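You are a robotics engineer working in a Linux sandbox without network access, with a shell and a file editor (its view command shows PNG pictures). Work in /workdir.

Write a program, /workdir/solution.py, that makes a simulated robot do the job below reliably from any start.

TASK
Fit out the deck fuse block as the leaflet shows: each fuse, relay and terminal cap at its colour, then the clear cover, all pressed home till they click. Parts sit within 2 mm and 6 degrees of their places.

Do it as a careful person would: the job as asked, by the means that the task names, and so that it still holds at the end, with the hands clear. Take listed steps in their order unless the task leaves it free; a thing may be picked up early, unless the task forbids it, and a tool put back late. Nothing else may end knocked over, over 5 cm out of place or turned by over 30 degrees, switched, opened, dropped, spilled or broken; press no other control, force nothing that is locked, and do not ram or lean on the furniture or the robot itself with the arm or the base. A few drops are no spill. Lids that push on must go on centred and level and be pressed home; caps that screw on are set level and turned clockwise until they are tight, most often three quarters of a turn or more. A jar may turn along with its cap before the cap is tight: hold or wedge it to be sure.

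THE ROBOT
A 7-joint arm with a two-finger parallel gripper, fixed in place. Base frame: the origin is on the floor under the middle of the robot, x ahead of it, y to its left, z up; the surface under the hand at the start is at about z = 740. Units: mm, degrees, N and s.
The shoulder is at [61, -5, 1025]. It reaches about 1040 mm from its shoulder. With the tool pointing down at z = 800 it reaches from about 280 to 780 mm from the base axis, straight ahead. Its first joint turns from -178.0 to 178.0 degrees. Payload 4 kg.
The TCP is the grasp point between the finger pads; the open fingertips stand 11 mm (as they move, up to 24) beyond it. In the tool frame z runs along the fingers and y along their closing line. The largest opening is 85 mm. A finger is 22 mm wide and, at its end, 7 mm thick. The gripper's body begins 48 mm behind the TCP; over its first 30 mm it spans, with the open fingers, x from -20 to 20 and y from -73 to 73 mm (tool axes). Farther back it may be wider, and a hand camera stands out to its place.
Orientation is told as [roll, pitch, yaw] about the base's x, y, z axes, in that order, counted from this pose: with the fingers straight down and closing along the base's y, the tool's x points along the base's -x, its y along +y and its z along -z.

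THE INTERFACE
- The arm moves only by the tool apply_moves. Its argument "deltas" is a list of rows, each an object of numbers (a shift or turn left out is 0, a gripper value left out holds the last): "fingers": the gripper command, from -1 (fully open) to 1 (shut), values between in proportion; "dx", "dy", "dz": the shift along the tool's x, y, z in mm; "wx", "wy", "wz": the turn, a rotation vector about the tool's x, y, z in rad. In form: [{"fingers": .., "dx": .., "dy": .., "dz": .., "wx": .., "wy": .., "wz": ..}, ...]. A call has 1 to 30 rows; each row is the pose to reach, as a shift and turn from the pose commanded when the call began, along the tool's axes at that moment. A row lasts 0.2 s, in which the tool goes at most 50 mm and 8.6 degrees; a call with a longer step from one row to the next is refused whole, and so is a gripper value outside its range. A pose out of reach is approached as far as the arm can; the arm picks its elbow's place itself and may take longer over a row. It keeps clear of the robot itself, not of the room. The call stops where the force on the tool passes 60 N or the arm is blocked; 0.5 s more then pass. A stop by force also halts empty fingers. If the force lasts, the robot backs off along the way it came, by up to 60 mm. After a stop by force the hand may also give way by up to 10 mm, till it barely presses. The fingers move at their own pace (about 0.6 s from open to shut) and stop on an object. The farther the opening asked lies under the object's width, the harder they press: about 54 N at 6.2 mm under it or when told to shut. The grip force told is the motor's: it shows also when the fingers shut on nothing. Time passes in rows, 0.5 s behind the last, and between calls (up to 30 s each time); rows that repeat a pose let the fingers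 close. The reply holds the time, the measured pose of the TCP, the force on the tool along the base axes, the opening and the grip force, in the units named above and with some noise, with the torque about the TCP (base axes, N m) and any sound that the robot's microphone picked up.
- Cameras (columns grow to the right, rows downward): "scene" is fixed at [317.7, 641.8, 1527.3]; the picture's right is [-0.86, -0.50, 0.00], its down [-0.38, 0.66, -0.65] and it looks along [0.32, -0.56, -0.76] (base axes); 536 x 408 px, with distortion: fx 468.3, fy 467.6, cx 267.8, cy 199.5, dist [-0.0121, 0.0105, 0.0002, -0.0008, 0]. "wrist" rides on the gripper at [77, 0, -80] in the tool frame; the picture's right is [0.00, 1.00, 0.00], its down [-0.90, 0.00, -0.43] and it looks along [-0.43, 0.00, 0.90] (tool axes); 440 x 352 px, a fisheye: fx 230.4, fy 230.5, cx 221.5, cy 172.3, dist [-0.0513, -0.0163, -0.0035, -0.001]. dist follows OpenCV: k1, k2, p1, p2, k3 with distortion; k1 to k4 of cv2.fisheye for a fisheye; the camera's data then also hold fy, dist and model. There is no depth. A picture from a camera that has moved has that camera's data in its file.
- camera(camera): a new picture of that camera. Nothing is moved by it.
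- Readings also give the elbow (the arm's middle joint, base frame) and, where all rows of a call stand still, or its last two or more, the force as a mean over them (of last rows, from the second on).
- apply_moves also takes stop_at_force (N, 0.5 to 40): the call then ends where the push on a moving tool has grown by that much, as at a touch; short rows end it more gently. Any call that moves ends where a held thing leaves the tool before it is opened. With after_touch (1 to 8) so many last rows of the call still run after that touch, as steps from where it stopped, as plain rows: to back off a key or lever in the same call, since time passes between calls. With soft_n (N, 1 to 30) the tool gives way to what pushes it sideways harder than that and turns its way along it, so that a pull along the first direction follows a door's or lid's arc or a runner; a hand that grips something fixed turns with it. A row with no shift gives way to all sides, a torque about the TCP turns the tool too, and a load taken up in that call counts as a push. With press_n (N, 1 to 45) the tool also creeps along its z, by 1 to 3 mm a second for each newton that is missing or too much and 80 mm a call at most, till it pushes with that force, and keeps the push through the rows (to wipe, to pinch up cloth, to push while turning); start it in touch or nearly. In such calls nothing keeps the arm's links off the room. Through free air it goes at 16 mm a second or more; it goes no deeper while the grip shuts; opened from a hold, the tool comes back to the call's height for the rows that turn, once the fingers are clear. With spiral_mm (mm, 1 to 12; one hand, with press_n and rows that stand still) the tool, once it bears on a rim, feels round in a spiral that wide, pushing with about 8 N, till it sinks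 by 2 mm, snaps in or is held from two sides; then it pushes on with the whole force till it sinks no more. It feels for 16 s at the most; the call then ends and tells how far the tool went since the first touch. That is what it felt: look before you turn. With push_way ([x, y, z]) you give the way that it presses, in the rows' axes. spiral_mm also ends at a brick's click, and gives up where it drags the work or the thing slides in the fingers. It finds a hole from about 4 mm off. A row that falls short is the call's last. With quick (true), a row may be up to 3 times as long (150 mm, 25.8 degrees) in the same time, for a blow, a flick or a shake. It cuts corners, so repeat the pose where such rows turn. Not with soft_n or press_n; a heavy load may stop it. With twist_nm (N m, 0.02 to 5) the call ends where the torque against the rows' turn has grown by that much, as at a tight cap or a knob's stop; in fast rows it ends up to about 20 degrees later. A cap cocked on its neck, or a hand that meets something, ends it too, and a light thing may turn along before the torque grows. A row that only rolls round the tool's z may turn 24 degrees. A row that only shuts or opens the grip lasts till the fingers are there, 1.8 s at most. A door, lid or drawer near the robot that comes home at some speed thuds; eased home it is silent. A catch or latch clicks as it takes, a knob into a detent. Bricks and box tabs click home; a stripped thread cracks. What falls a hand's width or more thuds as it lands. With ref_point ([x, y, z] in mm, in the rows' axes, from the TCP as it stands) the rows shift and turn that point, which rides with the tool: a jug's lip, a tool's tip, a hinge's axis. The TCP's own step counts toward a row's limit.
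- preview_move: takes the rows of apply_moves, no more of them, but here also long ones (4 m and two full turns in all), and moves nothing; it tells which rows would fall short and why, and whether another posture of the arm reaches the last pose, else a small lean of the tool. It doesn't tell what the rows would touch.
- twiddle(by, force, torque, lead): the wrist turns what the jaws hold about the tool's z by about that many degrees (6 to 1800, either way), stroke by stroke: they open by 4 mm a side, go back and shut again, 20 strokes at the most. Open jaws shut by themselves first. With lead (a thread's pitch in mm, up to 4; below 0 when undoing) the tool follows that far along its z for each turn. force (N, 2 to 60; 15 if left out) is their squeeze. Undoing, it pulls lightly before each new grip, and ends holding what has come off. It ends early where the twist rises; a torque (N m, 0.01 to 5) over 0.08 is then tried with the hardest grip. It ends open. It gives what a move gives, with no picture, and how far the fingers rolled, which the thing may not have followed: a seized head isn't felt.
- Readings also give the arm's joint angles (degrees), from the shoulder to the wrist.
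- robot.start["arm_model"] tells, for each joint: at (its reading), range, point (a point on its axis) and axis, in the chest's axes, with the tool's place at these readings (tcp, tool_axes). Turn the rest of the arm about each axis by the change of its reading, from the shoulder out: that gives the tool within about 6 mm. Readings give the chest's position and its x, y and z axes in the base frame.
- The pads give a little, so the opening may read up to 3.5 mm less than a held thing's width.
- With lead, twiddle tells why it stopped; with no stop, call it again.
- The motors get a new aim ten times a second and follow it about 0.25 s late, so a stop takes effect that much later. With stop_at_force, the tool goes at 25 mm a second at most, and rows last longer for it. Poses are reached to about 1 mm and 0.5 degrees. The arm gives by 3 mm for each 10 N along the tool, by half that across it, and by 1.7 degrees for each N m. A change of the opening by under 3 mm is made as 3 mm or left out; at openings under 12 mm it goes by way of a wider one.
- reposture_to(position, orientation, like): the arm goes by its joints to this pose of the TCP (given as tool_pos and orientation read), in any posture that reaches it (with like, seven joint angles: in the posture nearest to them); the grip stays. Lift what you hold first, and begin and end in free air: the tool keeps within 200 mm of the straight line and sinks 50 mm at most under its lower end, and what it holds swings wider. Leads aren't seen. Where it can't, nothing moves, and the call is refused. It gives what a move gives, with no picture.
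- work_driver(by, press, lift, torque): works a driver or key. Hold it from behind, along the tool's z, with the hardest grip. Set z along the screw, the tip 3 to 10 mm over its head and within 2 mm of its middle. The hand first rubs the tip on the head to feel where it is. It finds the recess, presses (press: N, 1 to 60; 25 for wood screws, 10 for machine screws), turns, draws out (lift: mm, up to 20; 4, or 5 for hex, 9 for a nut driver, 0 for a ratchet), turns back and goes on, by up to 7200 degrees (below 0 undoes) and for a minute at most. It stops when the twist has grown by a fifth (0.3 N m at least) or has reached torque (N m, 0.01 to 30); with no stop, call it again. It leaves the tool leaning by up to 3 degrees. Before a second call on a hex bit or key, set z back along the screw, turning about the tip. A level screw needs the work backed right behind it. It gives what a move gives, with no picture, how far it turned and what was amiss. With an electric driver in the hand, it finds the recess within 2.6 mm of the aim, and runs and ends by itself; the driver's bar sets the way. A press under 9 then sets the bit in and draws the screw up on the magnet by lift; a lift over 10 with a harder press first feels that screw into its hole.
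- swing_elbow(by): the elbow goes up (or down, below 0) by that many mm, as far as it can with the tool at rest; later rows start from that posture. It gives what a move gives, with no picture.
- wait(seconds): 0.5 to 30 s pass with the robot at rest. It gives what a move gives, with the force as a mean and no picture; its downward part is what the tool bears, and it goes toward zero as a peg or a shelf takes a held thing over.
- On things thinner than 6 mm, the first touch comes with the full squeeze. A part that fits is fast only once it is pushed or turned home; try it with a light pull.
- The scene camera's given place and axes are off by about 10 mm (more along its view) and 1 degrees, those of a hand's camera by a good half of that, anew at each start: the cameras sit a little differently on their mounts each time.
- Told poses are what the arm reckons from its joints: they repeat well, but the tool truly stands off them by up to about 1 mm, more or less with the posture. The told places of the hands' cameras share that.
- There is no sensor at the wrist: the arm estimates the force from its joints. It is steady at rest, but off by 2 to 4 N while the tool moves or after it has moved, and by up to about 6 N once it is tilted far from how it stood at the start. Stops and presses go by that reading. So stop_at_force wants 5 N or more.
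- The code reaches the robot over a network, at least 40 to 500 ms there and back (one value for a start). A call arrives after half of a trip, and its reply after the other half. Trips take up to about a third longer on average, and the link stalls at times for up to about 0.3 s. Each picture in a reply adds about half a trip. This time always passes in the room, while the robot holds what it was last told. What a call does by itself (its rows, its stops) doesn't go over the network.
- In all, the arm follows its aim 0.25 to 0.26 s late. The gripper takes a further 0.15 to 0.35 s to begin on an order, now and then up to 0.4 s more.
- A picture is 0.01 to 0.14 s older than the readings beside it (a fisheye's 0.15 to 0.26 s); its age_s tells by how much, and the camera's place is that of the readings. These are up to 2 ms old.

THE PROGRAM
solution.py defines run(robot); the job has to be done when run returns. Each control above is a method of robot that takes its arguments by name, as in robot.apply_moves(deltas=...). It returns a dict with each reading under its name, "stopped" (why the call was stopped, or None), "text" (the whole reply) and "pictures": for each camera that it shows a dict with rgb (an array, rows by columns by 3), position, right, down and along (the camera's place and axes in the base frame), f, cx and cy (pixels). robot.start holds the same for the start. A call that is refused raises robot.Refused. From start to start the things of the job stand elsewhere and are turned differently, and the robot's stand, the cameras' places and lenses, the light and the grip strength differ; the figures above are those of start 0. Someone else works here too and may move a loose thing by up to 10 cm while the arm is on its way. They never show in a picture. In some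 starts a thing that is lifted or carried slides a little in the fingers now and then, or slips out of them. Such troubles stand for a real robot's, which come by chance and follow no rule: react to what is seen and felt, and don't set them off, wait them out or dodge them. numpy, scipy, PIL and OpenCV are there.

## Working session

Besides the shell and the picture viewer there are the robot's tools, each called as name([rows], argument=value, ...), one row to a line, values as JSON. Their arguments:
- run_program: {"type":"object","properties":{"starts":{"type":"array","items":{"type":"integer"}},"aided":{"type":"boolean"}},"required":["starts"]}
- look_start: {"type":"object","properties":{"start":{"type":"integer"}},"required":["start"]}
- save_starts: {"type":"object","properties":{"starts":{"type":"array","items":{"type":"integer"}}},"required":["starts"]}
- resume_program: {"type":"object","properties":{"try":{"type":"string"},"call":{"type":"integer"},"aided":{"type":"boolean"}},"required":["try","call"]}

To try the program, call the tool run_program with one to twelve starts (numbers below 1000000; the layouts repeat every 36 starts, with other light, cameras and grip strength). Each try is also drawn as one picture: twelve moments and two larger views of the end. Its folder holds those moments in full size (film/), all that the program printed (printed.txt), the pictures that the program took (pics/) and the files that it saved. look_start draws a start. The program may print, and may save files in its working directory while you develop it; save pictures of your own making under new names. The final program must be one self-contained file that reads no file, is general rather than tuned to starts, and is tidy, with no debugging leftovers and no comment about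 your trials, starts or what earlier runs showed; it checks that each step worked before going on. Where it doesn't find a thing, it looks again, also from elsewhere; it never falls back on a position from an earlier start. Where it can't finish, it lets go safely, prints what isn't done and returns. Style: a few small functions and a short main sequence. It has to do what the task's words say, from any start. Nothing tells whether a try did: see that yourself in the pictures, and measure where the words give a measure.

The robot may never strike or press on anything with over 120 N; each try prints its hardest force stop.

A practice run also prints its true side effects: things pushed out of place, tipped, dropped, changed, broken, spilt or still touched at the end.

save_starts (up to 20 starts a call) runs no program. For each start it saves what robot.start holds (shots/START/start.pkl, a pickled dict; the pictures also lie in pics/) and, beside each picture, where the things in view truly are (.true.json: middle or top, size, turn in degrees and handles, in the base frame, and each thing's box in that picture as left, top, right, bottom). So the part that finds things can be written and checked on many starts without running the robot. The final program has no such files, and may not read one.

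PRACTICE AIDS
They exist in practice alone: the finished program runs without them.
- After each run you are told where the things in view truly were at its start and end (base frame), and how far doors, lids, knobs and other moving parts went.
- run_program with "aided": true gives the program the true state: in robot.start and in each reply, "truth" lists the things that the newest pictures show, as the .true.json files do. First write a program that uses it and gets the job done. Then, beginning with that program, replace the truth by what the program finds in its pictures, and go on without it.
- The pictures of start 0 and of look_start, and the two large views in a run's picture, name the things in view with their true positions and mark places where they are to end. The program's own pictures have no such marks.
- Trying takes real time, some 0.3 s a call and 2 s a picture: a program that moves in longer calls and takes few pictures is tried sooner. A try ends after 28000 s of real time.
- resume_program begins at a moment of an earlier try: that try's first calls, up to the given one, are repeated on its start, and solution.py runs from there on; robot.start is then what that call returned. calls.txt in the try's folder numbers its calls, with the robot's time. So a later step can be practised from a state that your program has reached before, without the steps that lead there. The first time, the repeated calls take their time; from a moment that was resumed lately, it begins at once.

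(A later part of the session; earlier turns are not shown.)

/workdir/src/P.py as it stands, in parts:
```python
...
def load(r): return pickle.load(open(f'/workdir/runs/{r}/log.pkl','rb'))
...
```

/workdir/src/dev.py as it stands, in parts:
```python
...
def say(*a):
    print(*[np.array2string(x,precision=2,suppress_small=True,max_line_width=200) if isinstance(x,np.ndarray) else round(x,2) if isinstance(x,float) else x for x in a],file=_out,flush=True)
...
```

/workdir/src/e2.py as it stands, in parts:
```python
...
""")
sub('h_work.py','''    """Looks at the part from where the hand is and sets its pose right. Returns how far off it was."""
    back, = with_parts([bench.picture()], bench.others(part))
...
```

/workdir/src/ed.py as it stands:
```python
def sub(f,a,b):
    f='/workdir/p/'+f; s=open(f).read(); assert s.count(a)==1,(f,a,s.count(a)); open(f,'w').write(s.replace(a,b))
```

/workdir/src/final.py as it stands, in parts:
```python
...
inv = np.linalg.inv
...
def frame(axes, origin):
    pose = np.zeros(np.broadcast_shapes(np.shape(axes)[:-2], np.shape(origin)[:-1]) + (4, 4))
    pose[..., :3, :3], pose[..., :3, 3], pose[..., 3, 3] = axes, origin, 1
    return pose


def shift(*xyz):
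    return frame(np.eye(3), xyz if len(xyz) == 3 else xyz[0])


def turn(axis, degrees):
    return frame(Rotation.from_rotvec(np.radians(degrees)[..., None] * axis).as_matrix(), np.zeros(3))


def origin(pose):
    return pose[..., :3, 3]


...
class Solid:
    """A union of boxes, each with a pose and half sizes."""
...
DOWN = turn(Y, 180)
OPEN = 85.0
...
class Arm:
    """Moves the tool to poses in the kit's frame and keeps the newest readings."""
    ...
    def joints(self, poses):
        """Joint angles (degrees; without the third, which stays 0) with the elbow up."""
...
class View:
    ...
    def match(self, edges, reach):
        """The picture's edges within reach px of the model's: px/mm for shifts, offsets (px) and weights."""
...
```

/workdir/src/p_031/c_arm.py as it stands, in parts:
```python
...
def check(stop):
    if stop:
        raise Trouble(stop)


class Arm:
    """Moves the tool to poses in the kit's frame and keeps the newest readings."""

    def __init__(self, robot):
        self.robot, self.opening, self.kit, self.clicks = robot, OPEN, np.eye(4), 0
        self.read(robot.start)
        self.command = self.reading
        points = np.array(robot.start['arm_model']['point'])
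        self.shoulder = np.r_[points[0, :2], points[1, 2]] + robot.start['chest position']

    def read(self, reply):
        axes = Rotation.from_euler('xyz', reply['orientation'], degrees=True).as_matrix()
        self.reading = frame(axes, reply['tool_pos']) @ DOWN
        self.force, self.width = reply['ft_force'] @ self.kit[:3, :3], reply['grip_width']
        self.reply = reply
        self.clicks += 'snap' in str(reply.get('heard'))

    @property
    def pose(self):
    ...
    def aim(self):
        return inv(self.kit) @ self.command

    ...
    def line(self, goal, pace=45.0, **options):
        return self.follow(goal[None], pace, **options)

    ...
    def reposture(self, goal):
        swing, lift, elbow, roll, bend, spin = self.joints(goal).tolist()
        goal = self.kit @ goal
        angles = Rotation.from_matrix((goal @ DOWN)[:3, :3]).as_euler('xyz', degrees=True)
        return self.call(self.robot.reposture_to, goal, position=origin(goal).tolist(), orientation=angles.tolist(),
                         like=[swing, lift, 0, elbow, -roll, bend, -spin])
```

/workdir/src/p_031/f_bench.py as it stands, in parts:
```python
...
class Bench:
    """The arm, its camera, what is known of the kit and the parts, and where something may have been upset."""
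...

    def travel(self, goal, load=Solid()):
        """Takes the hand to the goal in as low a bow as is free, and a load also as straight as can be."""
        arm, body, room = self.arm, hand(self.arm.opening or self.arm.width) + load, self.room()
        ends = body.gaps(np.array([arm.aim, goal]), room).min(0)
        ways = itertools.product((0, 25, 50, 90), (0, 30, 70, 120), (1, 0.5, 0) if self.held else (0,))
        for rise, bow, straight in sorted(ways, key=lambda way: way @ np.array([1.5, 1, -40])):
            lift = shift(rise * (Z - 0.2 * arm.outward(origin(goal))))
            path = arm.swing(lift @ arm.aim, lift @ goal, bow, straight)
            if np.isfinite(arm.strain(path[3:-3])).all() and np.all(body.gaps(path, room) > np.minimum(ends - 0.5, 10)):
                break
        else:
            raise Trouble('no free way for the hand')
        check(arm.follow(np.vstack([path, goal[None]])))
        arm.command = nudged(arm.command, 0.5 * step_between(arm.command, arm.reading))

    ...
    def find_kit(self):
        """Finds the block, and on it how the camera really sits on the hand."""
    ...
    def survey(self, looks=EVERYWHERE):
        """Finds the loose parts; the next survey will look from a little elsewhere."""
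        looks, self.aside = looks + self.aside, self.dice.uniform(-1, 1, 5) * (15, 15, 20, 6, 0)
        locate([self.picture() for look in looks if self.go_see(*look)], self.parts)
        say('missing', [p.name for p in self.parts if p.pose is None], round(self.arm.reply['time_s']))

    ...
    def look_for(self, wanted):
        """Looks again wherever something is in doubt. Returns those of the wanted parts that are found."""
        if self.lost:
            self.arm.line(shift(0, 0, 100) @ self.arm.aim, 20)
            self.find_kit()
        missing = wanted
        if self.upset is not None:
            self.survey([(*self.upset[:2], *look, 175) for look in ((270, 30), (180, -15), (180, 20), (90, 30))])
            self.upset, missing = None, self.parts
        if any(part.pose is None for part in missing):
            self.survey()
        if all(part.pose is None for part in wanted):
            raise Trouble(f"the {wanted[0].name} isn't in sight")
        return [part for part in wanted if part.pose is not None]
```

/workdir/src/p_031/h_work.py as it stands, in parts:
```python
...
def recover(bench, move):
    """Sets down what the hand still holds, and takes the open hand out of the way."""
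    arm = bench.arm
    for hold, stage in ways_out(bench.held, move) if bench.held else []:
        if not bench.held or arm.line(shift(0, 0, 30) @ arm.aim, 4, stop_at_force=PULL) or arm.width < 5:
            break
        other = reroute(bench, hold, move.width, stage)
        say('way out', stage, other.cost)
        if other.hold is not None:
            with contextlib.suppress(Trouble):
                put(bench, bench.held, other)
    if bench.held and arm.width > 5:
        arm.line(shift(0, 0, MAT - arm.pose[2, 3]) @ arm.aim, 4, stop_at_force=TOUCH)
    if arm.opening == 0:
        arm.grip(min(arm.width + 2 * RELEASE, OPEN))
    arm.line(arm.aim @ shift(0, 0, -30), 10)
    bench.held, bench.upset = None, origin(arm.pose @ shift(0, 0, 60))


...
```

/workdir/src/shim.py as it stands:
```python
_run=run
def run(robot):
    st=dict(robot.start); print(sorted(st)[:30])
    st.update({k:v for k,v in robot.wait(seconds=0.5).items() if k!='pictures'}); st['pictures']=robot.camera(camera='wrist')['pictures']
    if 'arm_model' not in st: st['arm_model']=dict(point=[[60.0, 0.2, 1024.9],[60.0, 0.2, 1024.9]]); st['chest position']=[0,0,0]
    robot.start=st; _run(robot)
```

run_program(starts=[375,379], aided=true)

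```text
start 375: the program ran to its end; ended at 1230 s after 574 calls; force stops 0; side effects: none; picture: runs/034_start375/film.png
truly, at the start (base frame, mm): blue maxi fuse middle [526.0, 98.0, 753.0], turned -106.0 degrees; blue maxi fuse middle [630.0, 86.0, 767.0], turned -90.0 degrees; yellow maxi fuse middle [523.0, 190.0, 753.0], turned -43.0 degrees; yellow maxi fuse middle [614.0, 295.0, 753.0], turned 60.0 degrees; orange maxi fuse middle [519.0, 150.0, 753.0], turned 89.0 degrees; orange maxi fuse middle [630.0, 158.0, 767.0], turned -90.0 degrees; green maxi fuse middle [526.0, 264.0, 753.0], turned 4.0 degrees; green maxi fuse middle [668.0, 196.0, 753.0], turned -178.0 degrees; red maxi fuse middle [598.0, 101.0, 753.0], turned 21.0 degrees; red maxi fuse middle [630.0, 122.0, 767.0], turned -90.0 degrees; black plug-in relay middle [717.0, 272.0, 763.0], turned -13.0 degrees; grey plug-in relay middle [720.0, 153.0, 769.0], turned -90.0 degrees; black plug-in relay middle [720.0, 91.0, 769.0], turned -90.0 degrees; red terminal cap middle [538.0, -331.0, 761.0], turned 155.0 degrees; black terminal cap middle [586.0, -412.0, 761.0], turned 64.0 degrees; clear fuse cover middle [704.0, -347.0, 780.0], turned -26.0 degrees
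truly, at the end (base frame, mm): blue maxi fuse middle [701.0, -5.0, 791.0], turned -90.0 degrees; blue maxi fuse middle [649.0, -80.0, 791.0], turned -90.0 degrees; yellow maxi fuse middle [649.0, -55.0, 791.0], turned 90.0 degrees; yellow maxi fuse middle [701.0, -30.0, 791.0], turned -90.0 degrees; orange maxi fuse middle [701.0, -55.0, 791.0], turned 90.0 degrees; orange maxi fuse middle [649.0, -105.0, 791.0], turned -90.0 degrees; green maxi fuse middle [649.0, -5.0, 791.0], turned -90.0 degrees; green maxi fuse middle [701.0, -80.0, 791.0], turned 90.0 degrees; red maxi fuse middle [649.0, -30.0, 791.0], turned -90.0 degrees; red maxi fuse middle [701.0, -105.0, 791.0], turned -90.0 degrees; black plug-in relay middle [721.0, -160.0, 794.0], turned -90.0 degrees; grey plug-in relay middle [675.0, -160.0, 794.0], turned 90.0 degrees; black plug-in relay middle [629.0, -160.0, 794.0], turned -90.0 degrees; red terminal cap middle [707.0, -211.0, 792.0], turned -25.0 degrees; black terminal cap middle [643.0, -211.0, 792.0], turned -92.0 degrees; clear fuse cover middle [675.0, -55.0, 804.0], turned 90.0 degrees
All parts have clicked home.

start 379: the program ran to its end; ended at 824 s after 444 calls; force stops 0; side effects: none; picture: runs/034_start379/film.png
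truly, at the start (base frame, mm): blue maxi fuse middle [477.0, -64.0, 753.0], turned -44.0 degrees; blue maxi fuse middle [580.0, 36.0, 767.0], turned -90.0 degrees; yellow maxi fuse middle [510.0, 180.0, 767.0], turned -90.0 degrees; yellow maxi fuse middle [554.0, 207.0, 753.0], turned 72.0 degrees; orange maxi fuse middle [510.0, 108.0, 767.0], turned -90.0 degrees; orange maxi fuse middle [580.0, 108.0, 767.0], turned -90.0 degrees; green maxi fuse middle [510.0, 144.0, 767.0], turned -90.0 degrees; green maxi fuse middle [580.0, 144.0, 767.0], turned -90.0 degrees; red maxi fuse middle [526.0, 10.0, 753.0], turned 90.0 degrees; red maxi fuse middle [580.0, 72.0, 767.0], turned -90.0 degrees; black plug-in relay middle [670.0, 165.0, 769.0], turned -90.0 degrees; grey plug-in relay middle [670.0, 103.0, 769.0], turned -90.0 degrees; black plug-in relay middle [632.0, 23.0, 763.0], turned 154.0 degrees; red terminal cap middle [480.0, -348.0, 761.0], turned 14.0 degrees; black terminal cap middle [536.0, -418.0, 761.0], turned 72.0 degrees; clear fuse cover middle [646.0, -483.0, 780.0], turned -68.0 degrees
truly, at the end (base frame, mm): blue maxi fuse middle [599.0, -130.0, 791.0], turned 90.0 degrees; blue maxi fuse middle [651.0, -55.0, 791.0], turned -90.0 degrees; yellow maxi fuse middle [651.0, -80.0, 791.0], turned -90.0 degrees; yellow maxi fuse middle [599.0, -105.0, 791.0], turned 90.0 degrees; orange maxi fuse middle [599.0, -155.0, 791.0], turned -90.0 degrees; orange maxi fuse middle [651.0, -105.0, 791.0], turned -90.0 degrees; green maxi fuse middle [599.0, -55.0, 791.0], turned -90.0 degrees; green maxi fuse middle [651.0, -130.0, 791.0], turned 90.0 degrees; red maxi fuse middle [651.0, -155.0, 791.0], turned 90.0 degrees; red maxi fuse middle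 [599.0, -80.0, 791.0], turned 90.0 degrees; black plug-in relay middle [578.0, -210.0, 794.0], turned -90.0 degrees; grey plug-in relay middle [625.0, -210.0, 794.0], turned -90.0 degrees; black plug-in relay middle [670.0, -210.0, 794.0], turned -90.0 degrees; red terminal cap middle [657.0, -261.0, 792.0], turned 58.0 degrees; black terminal cap middle [593.0, -261.0, 792.0], turned -139.0 degrees; clear fuse cover middle [625.0, -105.0, 804.0], turned 90.0 degrees
All parts have clicked home.
```

```bash
cd /workdir; grep -nE "^==|TROUBLE" runs/034_start375/dev.txt | cut -c1-150 | sed -n 10,32p; cat > src/t77.py <<'E'
import sys,re,numpy as np
for r in sys.argv[1:]:
    rows=[]
    for l in open(f'/workdir/runs/{r}/joints.txt'):
        m=re.match(r'([\d.]+) (\[.*?\]) (\[.*?\]) (.*)',l); rows.append((float(m[1]),np.array(eval(m[2])),np.array(eval(m[3])),m[4]))
    A=np.array([r[1] for r in rows]); M=np.array([r[2] for r in rows]); d=np.abs(A-M)
    print(r,'n',len(rows),'pct of max dev',np.percentile(d.max(1),[50,75,90,97,100]),'j3',np.percentile(A[:,2],[0,10,50,90,100]))
    last=0
    for t,a,m,s in rows:
        e=np.abs(a-m).max()
        if abs(e-last)>12 or 'REACH' in s: print('  ',t,a,m,s); last=e
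E
python src/t77.py 034_start375 034_start379
```

```text
90:== orange fuse [-155.  249.  -19.] st 3 cost 26 w 34.0 4.5 sl 0 0 [-145.  110.  -19.] t 455 pic 49
98:== orange fuse [-145.  109.  -19.] st 1 cost 14 w 29.2 4.5 sl 45 45 [-45. 335.   0.] t 498 pic 55
106:== orange fuse [-45. 335.   0.] st 0 cost 2 w 29.2 4.5 sl 0 0 [26. 50. 24.] t 531 pic 57
117:== green fuse [-155.  368.  -19.] st 1 cost 17 w 29.2 4.5 sl 37 52 [-45. 299.   0.] t 575 pic 59
125:== green fuse [-45. 299.   0.] st 0 cost 1 w 8.9 4.5 sl 0 0 [-26. 100.  24.] t 609 pic 61
135:== green fuse [ -1. 302. -19.] st 2 cost 22 w 29.2 4.5 sl 0 0 [-145.  110.  -19.] t 644 pic 63
143:== green fuse [-145.  110.  -19.] st 1 cost 14 w 29.2 4.5 sl 45 45 [-45. 335.   0.] t 670 pic 66
151:== green fuse [-45. 335.   0.] st 0 cost 2 w 29.2 4.5 sl 0 0 [26. 25. 24.] t 704 pic 68
164:== red fuse [-45. 227.   1.] st 0 cost 2 w 29.2 4.5 sl 0 0 [26.  0. 24.] t 742 pic 70
175:== red fuse [-83. 203. -19.] st 3 cost 33 w 40.0 4.5 sl 0 0 [-145.  110.  -19.] t 785 pic 72
183:== red fuse [-143.  109.  -19.] st 1 cost 14 w 29.2 4.5 sl 45 45 [-45. 335.   0.] t 833 pic 78
191:== red fuse [-45. 335.   0.] st 0 cost 2 w 29.2 4.5 sl 0 0 [-26.  75.  24.] t 866 pic 80
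202:== grey relay [ 45. 258.   2.] st 0 cost 1 w 28 4.5 sl 1 0 [  0. -55.  26.] t 900 pic 82
214:== black relay [ 45. 196.   2.] st 0 cost 1 w 28 4.5 sl 1 0 [-46. -55.  26.] t 942 pic 84
230:== black relay [ 37. 379. -10.] st 2 cost 21 w 28 4.5 sl 8 8 [-145.  110.  -10.] t 989 pic 86
238:== black relay [-144.  110.  -10.] st 1 cost 10 w 28 4.5 sl 45 45 [ 45. 320.   2.] t 1014 pic 89
246:== black relay [ 45. 320.   2.] st 0 cost 1 w 28 4.5 sl 8 8 [ 46. -55.  26.] t 1045 pic 91
264:== black cap [ -89. -307.  -11.] st 0 cost 2 w 22 4.5 sl 0 0 [ -32. -106.   18.] t 1093 pic 93
277:== red cap [-137. -226.  -12.] st 0 cost 2 w 22 4.5 sl 0 0 [  32. -106.   18.] t 1138 pic 95
303:== clear cover [  29. -242.   28.] st 0 cost 2 w 12 4.5 sl 7 8 [ 0. 50. 52.] t 1191 pic 100
034_start375 n 471 pct of max dev [14.  24.  38.  51.9 65. ] j3 [-56. -24.   0.  25.  38.]
   16.8 [ -2  53  17  59 -25  72 -68] [-10  53   0  59 -11  70 -76] None 
   39.6 [-41  31  -4  98 -11  40  45] [-38  31   0  98 -14  41  48] None 
   46.1 [-12  57  30  44 -12  75 -60] [-21  56   0  43  14  75 -71] None 
   52.9 [-10  30  -1  98  -3  36  12] [-9 30  0 99 -4 36 12] None 
   57.0 [-18  43 -21  75  16  64  85] [-7 41  0 76  0 63 97] None 
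   72.0 [ 62  38  29 118  24   5 -65] [  42   36    0  117   80   20 -116] None 
   74.5 [ 34  46   9  92  26  18 -53] [ 29  46   0  92  43  21 -66] None 
   76.9 [ 14  34   0 103  26  16 -38] [ 14  33   0 103  27  16 -38] None 
   160.5 [  3  38 -14  98  12  46 -12] [12 37  0 98  0 46 -3] None 
   187.9 [-22  40 -27  94  31  57  53] [-5 36  0 95 11 52 69] None 
   192.1 [  1  26   4 123  19  17 -33] [ -1  26   0 123  26  17 -39] None 
   223.1 [-27  67 -55  77   5  48  85] [ -1  53   0  79 -53  62 123] None 
   237.3 [ 19  51  -6  63   5  66 -25] [ 22  51   0  63   0  66 -22] None 
   276.3 [-11  51 -22 101 -64  29 -52] [  3  48   0 102 -78  42 -44] None 
   295.4 [-27  68 -56  77   7  48  84] [ -1  53   0  79 -53  63 124] None 
   314.1 [  29   52   16   64  -13   66 -104] [  22   51    0   63    0   65 -112] None 
   368.6 [-24  64 -48  77  -4  48  91] [ -1  53   0  79 -53  62 123] None 
   382.9 [ 13  53 -21  62  18  67  57] [22 51  0 63  0 65 68] None 
   460.4 [15 38 -5 96  4 46 -8] [18 38  0 96  0 46 -4] None 
   487.4 [ -2  38 -18  96  34  54  65] [10 36  0 97 21 50 75] None 
   494.1 [-1 37 -4 94  4 55  5] [ 1 36  0 94  1 54  7] None 
   521.2 [-23  62 -44  78  -9  48  95] [ -1  54   0  79 -53  62 123] None 
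   537.4 [ 33  53  25  64 -21  68 -99] [  22   51    0   63    0   66 -112] None 
   581.6 [ 43  36  -6 128 116  31  26] [ 47  35   0 129 118  28  23] None 
   598.6 [-29  66 -44  77 -17  52 106] [ -7  57   0  78 -58  69 131] None 
   614.2 [ 22  49   7  67  -6  64 -14] [ 19  49   0  67   0  63 -18] None 
   690.9 [-20  61 -39  77 -16  49 100] [ -1  54   0  78 -53  63 123] None 
   706.7 [ 17  52 -11  63   9  66  63] [22 51  0 63  0 65 68] None 
   751.0 [ 26  50  28  72 -23  65 -87] [  12   48    0   71    0   62 -102] None 
   790.7 [ 15  44   7  83  -6  54 -10] [ 11  44   0  83   0  53 -15] None 
   805.2 [ 24  41  38  99 -32  51 -92] [   0   37    0   98    0   45 -120] None 
   821.3 [ -8  36 -17  97  26  49  82] [ 3 35  0 98 13 46 92] None 
   828.7 [  0  32   4 103  -3  44  20] [ -2  32   0 103   0  44  17] None 
   832.9 [  9  38  22  95 -27  57 -50] [ -5  37   0  94 -11  53 -64] None 
   840.1 [29 58  2 76 34 79 37] [28 58  0 77 35 79 36] None 
   853.7 [-20  61 -39  77 -15  50  99] [ -1  54   0  78 -53  63 123] None 
   906.1 [ 10  61 -11  42  10  76  74] [13 60  0 43  0 76 78] None 
   924.5 [ -4  54  25  56 -21  74 -64] [-14  53   0  55   0  72 -76] None 
   945.6 [ 9 59  6 45 -6 76 -4] [ 7 59  0 45 -1 75 -7] None 
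   1005.4 [ 24  39  29 100 -15  46 -81] [   6   37    0   99   10   46 -103] None 
   1021.0 [30 55 -2 83 40 74 35] [31 55  0 84 39 74 36] None 
   1034.6 [-15  70 -40  51  -8  64  92] [ -1  64   0  52 -47  72 109] None 
   1049.2 [ 21  56   4  53  -2  64 -18] [ 19  56   0  53   3  64 -20] None 
   1097.2 [-30  62  24  46 -21  76 -66] [-38  61   0  45   0  74 -75] None 
   1196.0 [-28  62   2  36  -2  75   2] [-28  62   0  36   0  75   2] None 
   1210.1 [-18  52 -21  57   9  74  92] [ -9  50   0  58  -8  74 101] None 
034_start379 n 367 pct of max dev [ 34.    46.    60.4   74.02 100.  ] j3 [-81.  -60.4 -34.  -12.6  36. ]
   12.2 [-50  36 -28 119 -25   2  54] [-30  33   0 120 -85  17 109] None 
   16.0 [ -8  47  18  73 -24  67 -59] [-17  47   0  72 -11  64 -68] None 
   46.3 [-21  27  -5 106  -4  33  20] [-17  26   0 106  -8  33  23] None 
   49.9 [-28  39 -25  84  18  61  89] [-13  37   0  85   0  59 103] None 
   61.7 [ 69  29  36 130  41   2 -81] [  42   26    0  129   86   19 -123] None 
   63.6 [ 32  36   7 107  40  14 -64] [ 27  36   0 106  52  17 -74] None 
   110.3 [-11  44 -25  85  19  57 -18] [ 3 41  0 86 -1 55 -3] None 
   160.2 [  35   61   -5   55   32   90 -135] [  37   61    0   55   29   89 -134] None 
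   175.8 [ -2  50 -40  79  34  63 -44] [ 19  43   0  80   0  57 -19] None 
   205.6 [-12  52 -60  93  49  64  28] [21 37  0 95 -1 49 68] None 
   237.1 [  41   61   -8   60   36   86 -139] [  45   61    0   61   30   84 -136] None 
   252.1 [-51  62 -47  97 -12  51 -65] [-23  50   0  98 -51  69 -32] None 
   264.9 [  -5   35  -21  101   16   47 -113] [  9  33   0 101   0  45 -99] None 
   281.6 [-40  58 -65  77  52  77  66] [-11  42   0  78   0  60 101] None 
   328.9 [  -2   44  -23   84   18   56 -115] [  11   41    0   85   -1   54 -101] None 
   360.7 [-10  43 -44  96  35  56 -48] [ 17  35   0  97  -1  48 -17] None 
   387.8 [-15  58 -62  82  51  70  38] [15 42  0 83 -2 55 76] None 
   402.0 [-23  50 -22  64  18  68 -89] [-13  48   0  65   0  67 -78] None 
   424.3 [-22  56 -60  84  50  70  45] [ 8 41  0 86  0 54 82] None 
   438.6 [-20  42 -19  80  15  59 -92] [ -9  41   0  81   0  58 -81] None 
   481.0 [-60  63 -34  77  -6  74 -52] [-43  57   0  78 -31  81 -32] None 
   496.7 [-42  79 -80  88  40  52  61] [ -7  49   0  90 -53  61 132] None 
   514.1 [  12   44  -13   80   10   57 -116] [  19   43    0   81    0   56 -109] None 
   528.8 [-36  61 -56  61  48  79  79] [-15  50   0  62   0  68 105] None 
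   545.8 [ -6  57 -35  60  30  71 -26] [ 9 52  0 61 -1 67 -9] None 
   631.4 [-52  49 -59 104  50  58  62] [-16  33   0 105   0  42 106] None 
   642.1 [ -1  54 -35 105  68  80  16] [ 21  47   0 106  50  59  30] None 
   655.7 [-31  77 -70  66  24  61  77] [ -6  58   0  67 -49  70 120] None 
   670.8 [  4  57 -28  57  24  71 -28] [ 15  54   0  58   0  69 -15] None 
   718.3 [-48  58 -15  59  14  64 -26] [-41  57   0  59   0  64 -18] None 
   731.1 [-47  56 -47  67  40  73  92] [-26  48   0  68   0  64 116] None 
   783.1 [-22  48 -12  71  -1  64 -77] [-15  47   0  71 -11  65 -70] None 
   791.7 [-34  54 -41  70  45  70  79] [-15  47   0  71  11  60 100] None 
   797.5 [-39  61 -11  41  20  67 -39] [-36  60   0  41   9  66 -35] None 
   811.1 [-39  55 -49  64  24  76  89] [-19  46   0  66 -15  74 114] None 
```

```bash
cd /workdir; cat > solution.py <<'E'
def run(robot):
    print(robot.start['text'][:1500])
E
```

```text
(no output)
```

resume_program(try="032_start375", call=297)

```text
start 375: the program ran to its end; ended at 647 s after 0 calls; force stops 0; side effects: none; picture: runs/035_start375/film.png
truly, at the start (base frame, mm): blue maxi fuse middle [526.0, 98.0, 753.0], turned -106.0 degrees; blue maxi fuse middle [630.0, 86.0, 767.0], turned -90.0 degrees; yellow maxi fuse middle [523.0, 190.0, 753.0], turned -43.0 degrees; yellow maxi fuse middle [614.0, 295.0, 753.0], turned 60.0 degrees; orange maxi fuse middle [519.0, 150.0, 753.0], turned 89.0 degrees; orange maxi fuse middle [630.0, 158.0, 767.0], turned -90.0 degrees; green maxi fuse middle [526.0, 264.0, 753.0], turned 4.0 degrees; green maxi fuse middle [668.0, 196.0, 753.0], turned -178.0 degrees; red maxi fuse middle [598.0, 101.0, 753.0], turned 21.0 degrees; red maxi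 fuse middle [630.0, 122.0, 767.0], turned -90.0 degrees; black plug-in relay middle [717.0, 272.0, 763.0], turned -13.0 degrees; grey plug-in relay middle [720.0, 153.0, 769.0], turned -90.0 degrees; black plug-in relay middle [720.0, 91.0, 769.0], turned -90.0 degrees; red terminal cap middle [538.0, -331.0, 761.0], turned 155.0 degrees; black terminal cap middle [586.0, -412.0, 761.0], turned 64.0 degrees; clear fuse cover middle [704.0, -347.0, 780.0], turned -26.0 degrees
truly, at the end (base frame, mm): blue maxi fuse middle [649.0, -80.0, 791.0], turned -90.0 degrees; blue maxi fuse middle [701.0, -5.0, 791.0], turned -90.0 degrees; yellow maxi fuse middle [701.0, -30.0, 791.0], turned -90.0 degrees; yellow maxi fuse middle [649.0, -55.0, 791.0], turned 90.0 degrees; orange maxi fuse middle [701.0, -55.0, 791.0], turned -90.0 degrees; orange maxi fuse middle [649.0, -105.0, 791.0], turned 90.0 degrees; green maxi fuse middle [649.0, -5.0, 791.0], turned -90.0 degrees; green maxi fuse middle [662.0, 192.0, 759.0], turned 167.0 degrees; red maxi fuse middle [598.0, 101.0, 753.0], turned 20.0 degrees; red maxi fuse middle [630.0, 122.0, 767.0], turned -90.0 degrees; black plug-in relay middle [717.0, 272.0, 763.0], turned -13.0 degrees; grey plug-in relay middle [720.0, 153.0, 769.0], turned -90.0 degrees; black plug-in relay middle [720.0, 91.0, 769.0], turned -90.0 degrees; red terminal cap middle [538.0, -331.0, 761.0], turned 155.0 degrees; black terminal cap middle [586.0, -412.0, 761.0], turned 64.0 degrees; clear fuse cover middle [704.0, -347.0, 780.0], turned -26.0 degrees
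time_s: 647.1
tool_pos: [670.0, 191.9, 814.9]
orientation: [0.0, -0.1, 168.9]
ft_force: [0.3, -1.9, -0.7]
mean force: [0.14, -1.9, -0.38]
ft_torque: [0.31, 0.16, -0.1]
grip_width: 34.6
grasp_force: 0.0
joint angles: [43.5, 80.7, 93.8, 58.7, 96.1, -98.1, -175.1]
elbow: [369.9, 278.2, 1087.0]
joints allow a turn about the tool's z of: [0.0, -350.0]
chest position: [0.2, -0.2, 1024.9]
chest axes: [[1.0, 0.0, 0.0], [0.0, 1.0, 0.0], [0.0, 0.0, 1.0]]
```

```bash
cd /workdir/src; awk '{gsub(/[][,]/," "); if ($7<15) print FILENAME, $0}' ../runs/034_*/joints.txt | head -20; cat > /tmp/e.py <<'E'
from ed import sub
sub('c_arm.py','''    """Moves the tool to poses in the kit's frame and keeps the newest readings."""

    def __init__(self, robot):
        self.robot, self.opening, self.kit, self.clicks = robot, OPEN, np.eye(4), 0
''','''    """Moves the tool to poses in the kit's frame and keeps the newest readings.

    The arm is astray once its wrist has flipped over or a joint has come to its end."""

    def __init__(self, robot):
        self.robot, self.opening, self.kit, self.clicks, self.astray = robot, OPEN, np.eye(4), 0, False
''')
sub('c_arm.py','''        self.clicks += 'snap' in str(reply.get('heard'))
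''','''        self.clicks += 'snap' in str(reply.get('heard'))
        self.astray |= reply['joint angles'][5] < -15 or 'out of reach' in reply['text']
''')
sub('c_arm.py','''        goal = self.kit @ goal
        angles =''','''        goal, self.astray = self.kit @ goal, False
        angles =''')
sub('f_bench.py','''    def travel(self, goal, load=Solid()):
        """Takes the hand to the goal in as low a bow as is free, and a load also as straight as can be."""
''','''    def unwind(self):
        """Takes the hand up and in to free air, and there the arm back to its usual posture."""
        arm, free = self.arm, origin(inv(self.arm.kit) @ shift(450, 0, 1050))
        say('UNWIND', arm.reply['joint angles'])
        arm.line(shift(0, 0, 100) @ arm.aim, 20)
        arm.line(frame(arm.aim[:3, :3], free), 30)
        check(arm.reposture(shift(free) @ turn(Z, 180) @ DOWN))

    def travel(self, goal, load=Solid()):
        """Takes the hand to the goal in as low a bow as is free, and a load also as straight as can be."""
        if self.arm.astray:
            self.unwind()
''')
sub('f_bench.py','''            self.arm.line(shift(0, 0, 100) @ self.arm.aim, 20)
            self.find_kit()
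        missing = wanted
        if self.upset is not None:
            self.survey([(*self.upset[:2], *look, 175) for look in ((270, 30), (180, -15), (180, 20), (90, 30))])
            self.upset, missing = None, self.parts
''','''            self.unwind()
            self.find_kit()
        missing, upset, self.upset = wanted, self.upset, None
        if upset is not None:
            self.survey([(*upset[:2], *look, 175) for look in ((270, 30), (180, -15), (180, 20), (90, 30))])
            missing = self.parts
''')
sub('h_work.py','''    bench.held, bench.upset = None, origin(arm.pose @ shift(0, 0, 60))
''','''    bench.held, bench.upset = None, origin(arm.pose @ shift(0, 0, 60)) if move else None
''')
E
PYTHONPATH=. python /tmp/e.py; grep -n "class Move" -A12 ../p/g_plan.py; cat > m_unw.py <<'E'
def run(robot):
    b=Bench(robot); print(b.arm.astray, robot.start['joint angles'])
    c=b.arm.call
    def call(*a,**k):
        s=c(*a,**k); print(s, b.arm.reply['text'][:420].replace('\n',' | ')); return s
    b.arm.call=call
    b.unwind(); print(b.arm.astray)
E
cd ..; src/mk.sh p/[a-y]_*.py src/dev.py src/m_unw.py src/shim.py; cat src/mk.sh
```

```text
../runs/034_start375/joints.txt 72.0  62  38  29  118  24  5  -65   42  36  0  117  80  20  -116  None 
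../runs/034_start379/joints.txt 12.2  -50  36  -28  119  -25  2  54   -30  33  0  120  -85  17  109  None 
../runs/034_start379/joints.txt 61.7  69  29  36  130  41  2  -81   42  26  0  129  86  19  -123  None 
../runs/034_start379/joints.txt 63.6  32  36  7  107  40  14  -64   27  36  0  106  52  17  -74  None 
12:class Move:
13-    """A grip (the tool's pose in the part's frame) and the pose that it takes the part to."""
14-    cost: float
15-    hold: np.ndarray = None
16-    width: float = 0
17-    slack: float = 0
18-    target: np.ndarray = None
19-    stage: int = 0
20-
21-
22-def grips_across(side, width, wide, high, step=7.5):
23-    """Tool poses that close along the side's y on faces of that size, each with its width and a cost."""
24-    offsets = np.array(list(itertools.product(np.arange(-12, 13, 3.0), [0], np.arange(-9, 14, 1.5) - tip(width))))
#!/bin/bash
# usage: mk.sh extra.py ...  -> /workdir/solution.py
cd /workdir; o=solution.py; : > $o; first=1
for f in "$@"; do [ $first = 1 ] || printf '\n\n' >> $o; first=0; cat $f >> $o; done
python -c "import ast;ast.parse(open('solution.py').read())"
```

resume_program(try="032_start375", call=297)

```text
start 375: the program ran to its end; ended at 668 s after 5 calls; force stops 0; side effects: none; picture: runs/036_start375/film.png
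truly, at the start (base frame, mm): blue maxi fuse middle [526.0, 98.0, 753.0], turned -106.0 degrees; blue maxi fuse middle [630.0, 86.0, 767.0], turned -90.0 degrees; yellow maxi fuse middle [523.0, 190.0, 753.0], turned -43.0 degrees; yellow maxi fuse middle [614.0, 295.0, 753.0], turned 60.0 degrees; orange maxi fuse middle [519.0, 150.0, 753.0], turned 89.0 degrees; orange maxi fuse middle [630.0, 158.0, 767.0], turned -90.0 degrees; green maxi fuse middle [526.0, 264.0, 753.0], turned 4.0 degrees; green maxi fuse middle [668.0, 196.0, 753.0], turned -178.0 degrees; red maxi fuse middle [598.0, 101.0, 753.0], turned 21.0 degrees; red maxi fuse middle [630.0, 122.0, 767.0], turned -90.0 degrees; black plug-in relay middle [717.0, 272.0, 763.0], turned -13.0 degrees; grey plug-in relay middle [720.0, 153.0, 769.0], turned -90.0 degrees; black plug-in relay middle [720.0, 91.0, 769.0], turned -90.0 degrees; red terminal cap middle [538.0, -331.0, 761.0], turned 155.0 degrees; black terminal cap middle [586.0, -412.0, 761.0], turned 64.0 degrees; clear fuse cover middle [704.0, -347.0, 780.0], turned -26.0 degrees
truly, at the end (base frame, mm): blue maxi fuse middle [649.0, -80.0, 791.0], turned -90.0 degrees; blue maxi fuse middle [701.0, -5.0, 791.0], turned -90.0 degrees; yellow maxi fuse middle [701.0, -30.0, 791.0], turned -90.0 degrees; yellow maxi fuse middle [649.0, -55.0, 791.0], turned 90.0 degrees; orange maxi fuse middle [701.0, -55.0, 791.0], turned -90.0 degrees; orange maxi fuse middle [649.0, -105.0, 791.0], turned 90.0 degrees; green maxi fuse middle [649.0, -5.0, 791.0], turned -90.0 degrees; green maxi fuse middle [662.0, 192.0, 759.0], turned 167.0 degrees; red maxi fuse middle [598.0, 101.0, 753.0], turned 20.0 degrees; red maxi fuse middle [630.0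, 122.0, 767.0], turned -90.0 degrees; black plug-in relay middle [717.0, 272.0, 763.0], turned -13.0 degrees; grey plug-in relay middle [720.0, 153.0, 769.0], turned -90.0 degrees; black plug-in relay middle [720.0, 91.0, 769.0], turned -90.0 degrees; red terminal cap middle [538.0, -331.0, 761.0], turned 155.0 degrees; black terminal cap middle [586.0, -412.0, 761.0], turned 64.0 degrees; clear fuse cover middle [704.0, -347.0, 780.0], turned -26.0 degrees
['arm_model', 'chest axes', 'chest position', 'elbow', 'ft_force', 'ft_torque', 'grasp_force', 'grip_width', 'joint angles', "joints allow a turn about the tool's z of", 'mean force', 'orientation', 'pictures', 'stopped', 'text', 'time_s', 'tool_pos']
True [43.5, 80.7, 93.8, 58.7, 96.1, -98.1, -175.1]
out of reach time_s: 650.9 | tool_pos: [668.3, 194.0, 848.3] | orientation: [0.0, 0.0, 169.4] | ft_force: [0.7, -2.1, -0.3] | ft_torque: [0.34, 0.32, 0.07] | grip_width: 85.0 | grasp_force: 0.2 | joint angles: [43.3, 78.7, 96.5, 57.2, 96.1, -101.5, -175.4] | elbow: [370.0, 275.0, 1101.0] | out of reach, approached as far as the arm can: row 3 (row 3: joint 7 at its end (1 is at the shoulder); short by 17.0 mm and 1.0 degrees) | joints allow a turn a
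None time_s: 654.5 | tool_pos: [451.6, -1.0, 1050.4] | orientation: [0.0, 0.0, 169.4] | ft_force: [-1.1, -2.7, 0.1] | mean force: [-1.01, -2.75, 0.65] | ft_torque: [0.43, -0.16, 0.02] | grip_width: 85.0 | grasp_force: 0.0 | joint angles: [52.9, 47.5, 108.6, 93.8, 134.6, -101.0, -137.9] | elbow: [260.0, 243.0, 1304.9] | joints allow a turn about the tool's z of: [50.0, -360.0] | chest position: [0.2, -0.2, 1024.9] | chest axes: [[1.0, 0.0, 0.0], 
None time_s: 667.9 | tool_pos: [450.0, 0.0, 1050.2] | orientation: [0.1, 0.1, 179.9] | ft_force: [0.5, -2.2, -0.8] | ft_torque: [0.35, 0.12, 0.16] | grip_width: 85.0 | grasp_force: 0.1 | joint angles: [-1.7, 11.7, -1.9, 92.5, 0.5, 75.7, -0.4] | elbow: [145.0, -8.0, 1437.0] | chest position: [0.2, -0.2, 1024.9] | chest axes: [[1.0, 0.0, 0.0], [0.0, 1.0, 0.0], [0.0, 0.0, 1.0]]
False
```

```bash
cd /workdir; ls runs/036_start375/film
```

```text
00_645s.png
01_645s.png
02_645s.png
03_645s.png
04_645s.png
05_645s.png
06_668s.png
07_668s.png
08_668s.png
09_668s.png
10_668s.png
11_668s.png
```

View /workdir/runs/036_start375/film.png

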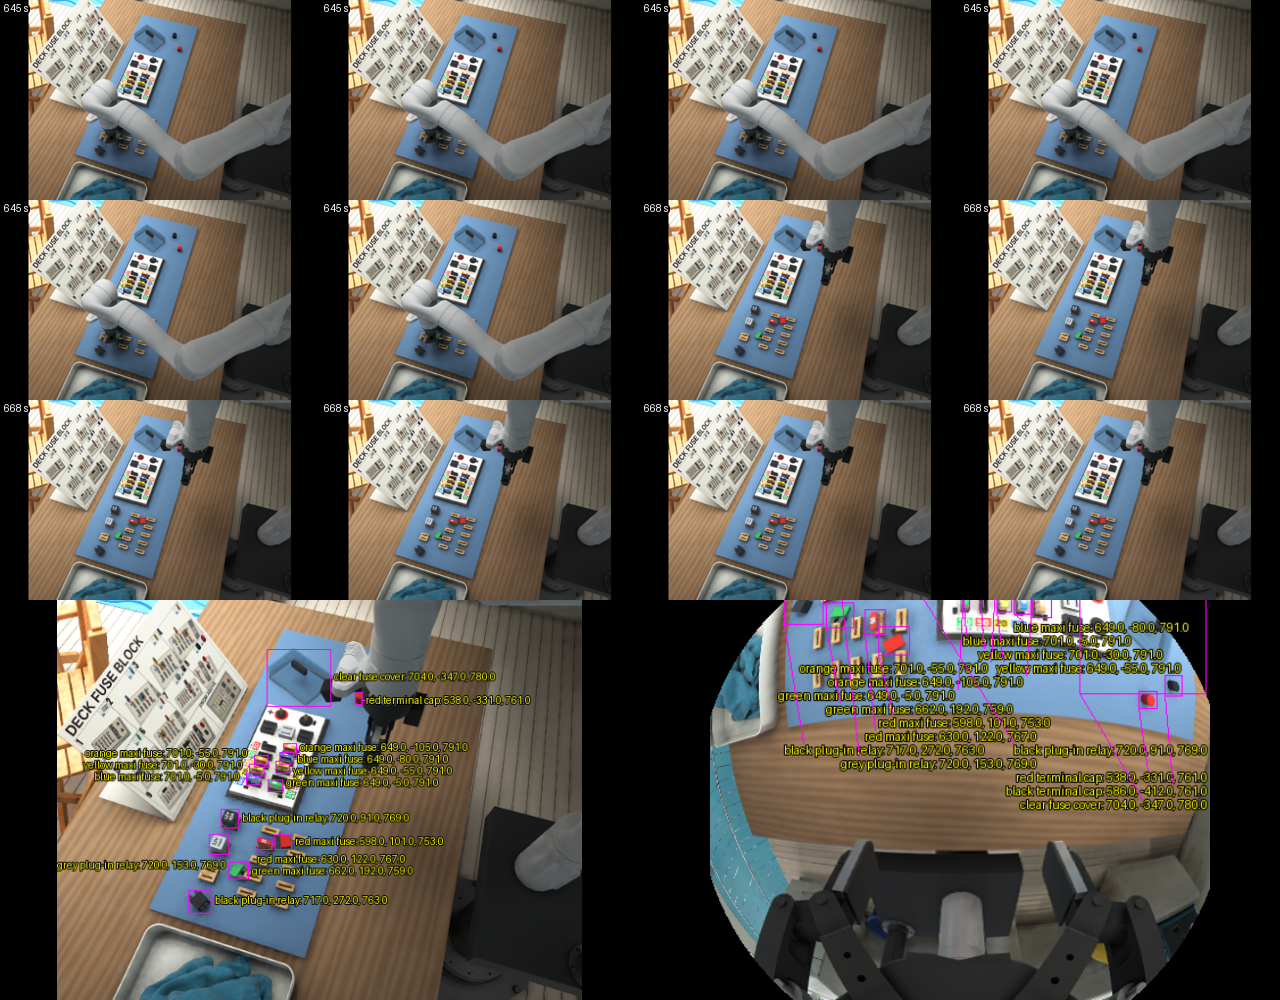

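```bash
cd /workdir; cat > src/m_unw.py <<'E'
def run(robot):
    b=Bench(robot); print(b.arm.astray, robot.start['joint angles']); b.arm.opening=0
    c=b.arm.call
    def call(*a,**k):
        s=c(*a,**k); print(s, b.arm.reply['text'][:330].replace('\n',' | ')); return s
    b.arm.call=call
    robot.camera(camera='wrist'); b.unwind(); print(b.arm.astray); robot.camera(camera='wrist')
E
src/mk.sh p/[a-y]_*.py src/dev.py src/m_unw.py src/shim.py; sed -n 256,272p runs/032_start375/calls.txt | tr '\n' ';'
```

```text
256 552.8 s apply_moves;257 561.2 s apply_moves;258 563.2 s apply_moves;259 563.5 s camera;260 565.7 s apply_moves;261 567.1 s apply_moves;262 568.5 s apply_moves;263 570.8 s apply_moves;264 572.5 s apply_moves;265 575.8 s apply_moves;266 581.8 s apply_moves;267 582.1 s camera;268 584.5 s apply_moves;269 588.0 s apply_moves;270 589.6 s apply_moves;271 592.0 s apply_moves;272 596.9 s apply_moves;
```

resume_program(try="032_start375", call=265)

```text
start 375: the program crashed; ended at 585 s after 6 calls; force stops 0; side effects: fb fuse3 is still touched; picture: runs/037_start375/film.png
truly, at the start (base frame, mm): blue maxi fuse middle [526.0, 98.0, 753.0], turned -106.0 degrees; blue maxi fuse middle [630.0, 86.0, 767.0], turned -90.0 degrees; yellow maxi fuse middle [523.0, 190.0, 753.0], turned -43.0 degrees; yellow maxi fuse middle [614.0, 295.0, 753.0], turned 60.0 degrees; orange maxi fuse middle [519.0, 150.0, 753.0], turned 89.0 degrees; orange maxi fuse middle [630.0, 158.0, 767.0], turned -90.0 degrees; green maxi fuse middle [526.0, 264.0, 753.0], turned 4.0 degrees; green maxi fuse middle [668.0, 196.0, 753.0], turned -178.0 degrees; red maxi fuse middle [598.0, 101.0, 753.0], turned 21.0 degrees; red maxi fuse middle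 [630.0, 122.0, 767.0], turned -90.0 degrees; black plug-in relay middle [717.0, 272.0, 763.0], turned -13.0 degrees; grey plug-in relay middle [720.0, 153.0, 769.0], turned -90.0 degrees; black plug-in relay middle [720.0, 91.0, 769.0], turned -90.0 degrees; red terminal cap middle [538.0, -331.0, 761.0], turned 155.0 degrees; black terminal cap middle [586.0, -412.0, 761.0], turned 64.0 degrees; clear fuse cover middle [704.0, -347.0, 780.0], turned -26.0 degrees
truly, at the end (base frame, mm): blue maxi fuse middle [649.0, -80.0, 791.0], turned -90.0 degrees; blue maxi fuse middle [701.0, -5.0, 791.0], turned -90.0 degrees; yellow maxi fuse middle [701.0, -30.0, 791.0], turned -90.0 degrees; yellow maxi fuse middle [649.0, -55.0, 791.0], turned 90.0 degrees; orange maxi fuse middle [701.0, -55.0, 791.0], turned -90.0 degrees; orange maxi fuse middle [649.0, -105.0, 791.0], turned 90.0 degrees; green maxi fuse middle [471.0, 2.0, 1028.0], turned -77.0 degrees; green maxi fuse middle [668.0, 196.0, 753.0], turned 0.0 degrees; red maxi fuse middle [598.0, 101.0, 753.0], turned 20.0 degrees; red maxi fuse middle [630.0, 122.0, 767.0], turned -90.0 degrees; black plug-in relay middle [717.0, 272.0, 763.0], turned -13.0 degrees; grey plug-in relay middle [720.0, 153.0, 769.0], turned -90.0 degrees; black plug-in relay middle [720.0, 91.0, 769.0], turned -90.0 degrees; red terminal cap middle [538.0, -331.0, 761.0], turned 155.0 degrees; black terminal cap middle [586.0, -412.0, 761.0], turned 64.0 degrees; clear fuse cover middle [704.0, -347.0, 780.0], turned -26.0 degrees
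['arm_model', 'chest axes', 'chest position', 'elbow', 'ft_force', 'ft_torque', 'grasp_force', 'grip_width', 'joint angles', "joints allow a turn about the tool's z of", 'mean force', 'orientation', 'pictures', 'stopped', 'text', 'time_s', 'tool_pos']
False [56.9, 38.1, 18.2, 124.2, 128.9, 16.1, 12.8]
None time_s: 580.3 | tool_pos: [505.6, 261.6, 917.5] | orientation: [-0.4, -37.5, 5.1] | ft_force: [1.1, 0.0, 0.9] | mean force: [0.59, -0.24, 1.12] | ft_torque: [-0.11, 0.16, 0.01] | grip_width: 29.0 | grasp_force: 55.8 | joint angles: [87.9, 35.0, 63.8, 120.7, 124.9, -13.4, 17.5] | elbow: [78.3, 245.0, 1366.1] | joints allow a turn about the tool's z 
None time_s: 584.5 | tool_pos: [450.2, -0.2, 1051.2] | orientation: [-0.4, -37.4, 5.0] | ft_force: [1.6, -0.6, -1.1] | mean force: [0.96, -1.0, -0.37] | ft_torque: [-0.09, 0.04, 0.16] | grip_width: 29.0 | grasp_force: 56.0 | joint angles: [110.0, 20.9, 138.0, 128.5, 130.3, -43.2, 61.1] | elbow: [23.0, 150.1, 1416.0] | joints allow a turn about the tool'
it found no way there; nothing moved time_s: 584.5 | tool_pos: [450.2, -0.2, 1051.2] | orientation: [-0.4, -37.4, 5.0] | ft_force: [1.6, -0.6, -1.1] | mean force: [0.96, -1.0, -0.37] | ft_torque: [-0.09, 0.04, 0.16] | grip_width: 29.0 | grasp_force: 56.0 | joint angles: [110.0, 20.9, 138.0, 128.5, 130.3, -43.2, 61.1] | elbow: [23.0, 150.1, 1416.0] | joints allow a turn about the tool'
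Traceback (most recent call last):
  File "solution.py", line 1539, in run
    robot.start=st; _run(robot)
                    ~~~~^^^^^^^
  File "solution.py", line 1531, in run
    robot.camera(camera='wrist'); b.unwind(); print(b.arm.astray); robot.camera(camera='wrist')
                                  ~~~~~~~~^^
  File "solution.py", line 946, in unwind
    check(arm.reposture(shift(free) @ turn(Z, 180) @ DOWN))
    ~~~~~^^^^^^^^^^^^^^^^^^^^^^^^^^^^^^^^^^^^^^^^^^^^^^^^^^
  File "solution.py", line 312, in check
    raise Trouble(stop)
<run_path>.Trouble: it found no way there; nothing moved
```

```bash
cd /workdir/src; sed -n 60,128p ../p/g_plan.py; cat > t78.py <<'E'
from rb import *
import glob
R=[]
for d in sorted(glob.glob('/workdir/runs/0[23][1-9]_*/run.pkl')):
    r=d.split('/')[3]
    if int(r[:3])<25 or r[:3] in('028','030'): continue
    D=pickle.load(open(d,'rb')); L=D['log']
    a=Arm.__new__(Arm); a.kit=np.eye(4); a.shoulder=D['shoulder']
    for i,l in enumerate(L):
        j=a.joints(l['tool']); R.append((r,i,l['width'],*j))
import collections
big=[x for x in R if abs(x[6])>70 and x[2]<84]
print(len(R),len({x[0] for x in R}),sum(x[2]<84 for x in R),len(big))
for x in big: print(x[0],x[1],round(x[2]),np.round(x[3:]))
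look=np.array([x[3:] for x in R if x[2]>=84]); print('looks',len(look),(np.abs(look[:,3])>70).sum(),(np.abs(look[:,3])>90).sum(),(look[:,4]<20).sum(), np.abs(look[:,3]).max())
E
OMP_NUM_THREADS=1 python t78.py | cut -c1-100 | head -90
```

```text
                         @ shift(0, 0, -tip(np.ptp(y))))
            widths.append(round(np.ptp(y)))
            costs.append(cost + (aside / 4) ** 2 + 2 * max(height + 4 - highest, 0) + 6 * (rise > 12))
    return inv(pose) @ np.array(holds), np.array(widths), np.array(costs)


def hand_cost(tools, widths, slack, things):
    """The cost of passing things closely; endless where the hand has less room than it needs."""
    costs = np.zeros(len(tools))
    for width in np.unique(widths):
        mine = widths == width
        spare = (hand(width + 2 * slack) + fingers(width)[:2]).gaps(tools[mine], things, 10) - NEEDS
        free = (spare > 0).all(1) & (hand(width).gaps(tools[mine], FLOOR, 6) > NEEDS[:-2]).all(1)
        costs[mine] = np.where(free, 2 * np.exp(-np.abs(spare[:, :-2]) / 1.5).sum(1), np.inf)
    return costs


def posture_cost(arm, part, poses, holds, widths, most_slant):
    """The cost of the arm's posture for each pair of a pose of the part and a grip."""
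    tools = poses[:, None] @ holds
    slant = lean(-tools[..., :3, 2])
    x_up, y_up, z_up, height = np.moveaxis(tools[..., 2, :], -1, 0)
    lowest = height + tip(widths) * z_up - 11 * np.abs(x_up) - widths / 2 * np.abs(y_up)
    sound = (slant < most_slant) & (lowest > apply(poses, part.kind.body.corners())[..., 2].min(1)[:, None] + 0.4)
    costs = np.where(sound, 2.5 * (slant / most_slant) ** 2, np.inf)
    if sound.any():
        hovering = shift(0, 0, 20) @ tools[sound] @ shift(0, 0, -HOVER)
        costs[sound] += 3 * np.maximum(arm.strain(tools[sound]), arm.strain(hovering))
    return costs


def best_move(bench, part, pose, choices, targets, onward, things, most_slant, limit):
    """The cheapest of the grips that takes the part from the pose to one of the targets, with its onward cost."""
    holds, widths, costs = choices
    costs = costs + posture_cost(bench.arm, part, pose[None], holds, widths, 58)[0]
    for miss in inv(pose) @ np.reshape(bench.misses, (-1, 4, 4)):
        costs += 6 * (length(origin(holds) - origin(miss)) < 8) * (np.abs(holds[:, :3, 1] @ miss[:3, 1]) > 0.96)
    holds, widths, costs = (column[costs < limit] for column in (holds, widths, costs))
    totals = costs + onward[:, None] + posture_cost(bench.arm, part, targets, holds, widths, most_slant)
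    slacks, best = np.zeros(len(holds)), Move(limit)
    while totals.size and totals.min() < best.cost:
        t, g = np.unravel_index(np.argsort(totals, None)[:min(200, np.sum(totals < best.cost))], totals.shape)
        new = np.unique(g[slacks[g] == 0])
        if len(new):
            taking = np.array([cost + hand_cost(pose @ holds[new], widths[new], slack, things)
                               for slack, cost in SLACKS.items()])
            totals[:, new] += taking.min(0)
            slacks[new] = np.array(list(SLACKS))[taking.argmin(0)]
            continue
        full = totals[t, g] + hand_cost(targets[t] @ holds[g], widths[g], RELEASE, things)
        totals[t, g], i = np.inf, np.argmin(full)
        if full[i] < best.cost:
            best = Move(full[i], holds[g[i]], widths[g[i]], slacks[g[i]], targets[t[i]])
    return best


def on_mat(part, poses, things):
    """The poses set down on the first free spots of the mat, square to the board."""
    poses = turn(Z, -bearing(poses[:, :3, 2])) @ frame(poses[:, :3, :3], np.zeros(3))
    poses[:, 2, 3] = MAT - apply(poses, part.kind.solid.corners())[..., 2].min(1)
    poses = np.vstack(turn(Z, [0, 90, 180, 270])[:, None] @ poses)
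    spots = [shift(x, y, 0) @ poses for x, y in LAY_DOWN]
    free = [spot for spot in spots if part.kind.solid.gaps(spot, things + FIXTURES, 25).min() > 20]
    return np.reshape(free[:2], (-1, 4, 4))


def awkwardness(pose):
    """About how many more moves a part needs than one that lies with its x along the kit's, ready to be stood up."""
    askew = 0.5 * (np.abs(pose[..., 0, 0]) < 0.94) + 0.5 * (np.abs(pose[..., 0, 2]) > 0.34)
4918 38 2333 26
025_start62 70 38 [ -13.   59.   82.   70.   56. -131.]
025_start63 38 38 [  3.  40. 115.  91.  28.  46.]
025_start63 83 38 [ -16.   45.  100.   77.   26. -113.]
025_start64 69 9 [  26.   36.  113. -105.   16.  -54.]
025_start66 55 38 [  61.   40.  138. -121.   44.   -2.]
026_start76 86 37 [ 37.  44. 101. -80.  22. -68.]
026_start79 49 38 [ 23.  40. 137. -99.  45.  -4.]
026_start87 39 38 [  3.  48. 102.  78.  43.  44.]
026_start87 59 39 [  47.   35.  129. -118.   27.  -24.]
027_start108 49 39 [  61.   43.  122. -107.   39.  -20.]
027_start119 33 38 [-12.  35. 132.  93.  35.  22.]
027_start119 78 39 [ -5.  35. 134. 114.  32.  19.]
027_start119 87 38 [-46.  38. 139.  97.  43.   5.]
027_start128 54 38 [ -9.  35. 132. 110.  31.  21.]
029_start101 115 37 [ 23.  50. 114. -79.  54. -20.]
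029_start101 159 31 [-75.  44. 122.  88.  44.  21.]
029_start106 91 28 [ 28.  40. 102. -80.  16. 103.]
029_start144 45 39 [  62.   43.  122. -104.   39.  -23.]
029_start144 162 28 [ 40.  52.  80. -72.  29. 101.]
029_start144 235 28 [ 41.  53.  80. -71.  30.  99.]
031_start177 55 39 [ 21.  49. 119. -72.  55. -15.]
031_start179 55 39 [   9.   39.  114.   82.   32. -134.]
031_start179 65 38 [ 28.  43. 103. -92.  16. -65.]
034_start375 39 38 [  3.  48. 102.  78.  42.  44.]
034_start375 59 37 [  47.   35.  129. -118.   28.  -23.]
034_start379 29 38 [ 39.  47. 133. -86.  52.  -0.]
looks 2585 78 19 220 112.0671305784539
```

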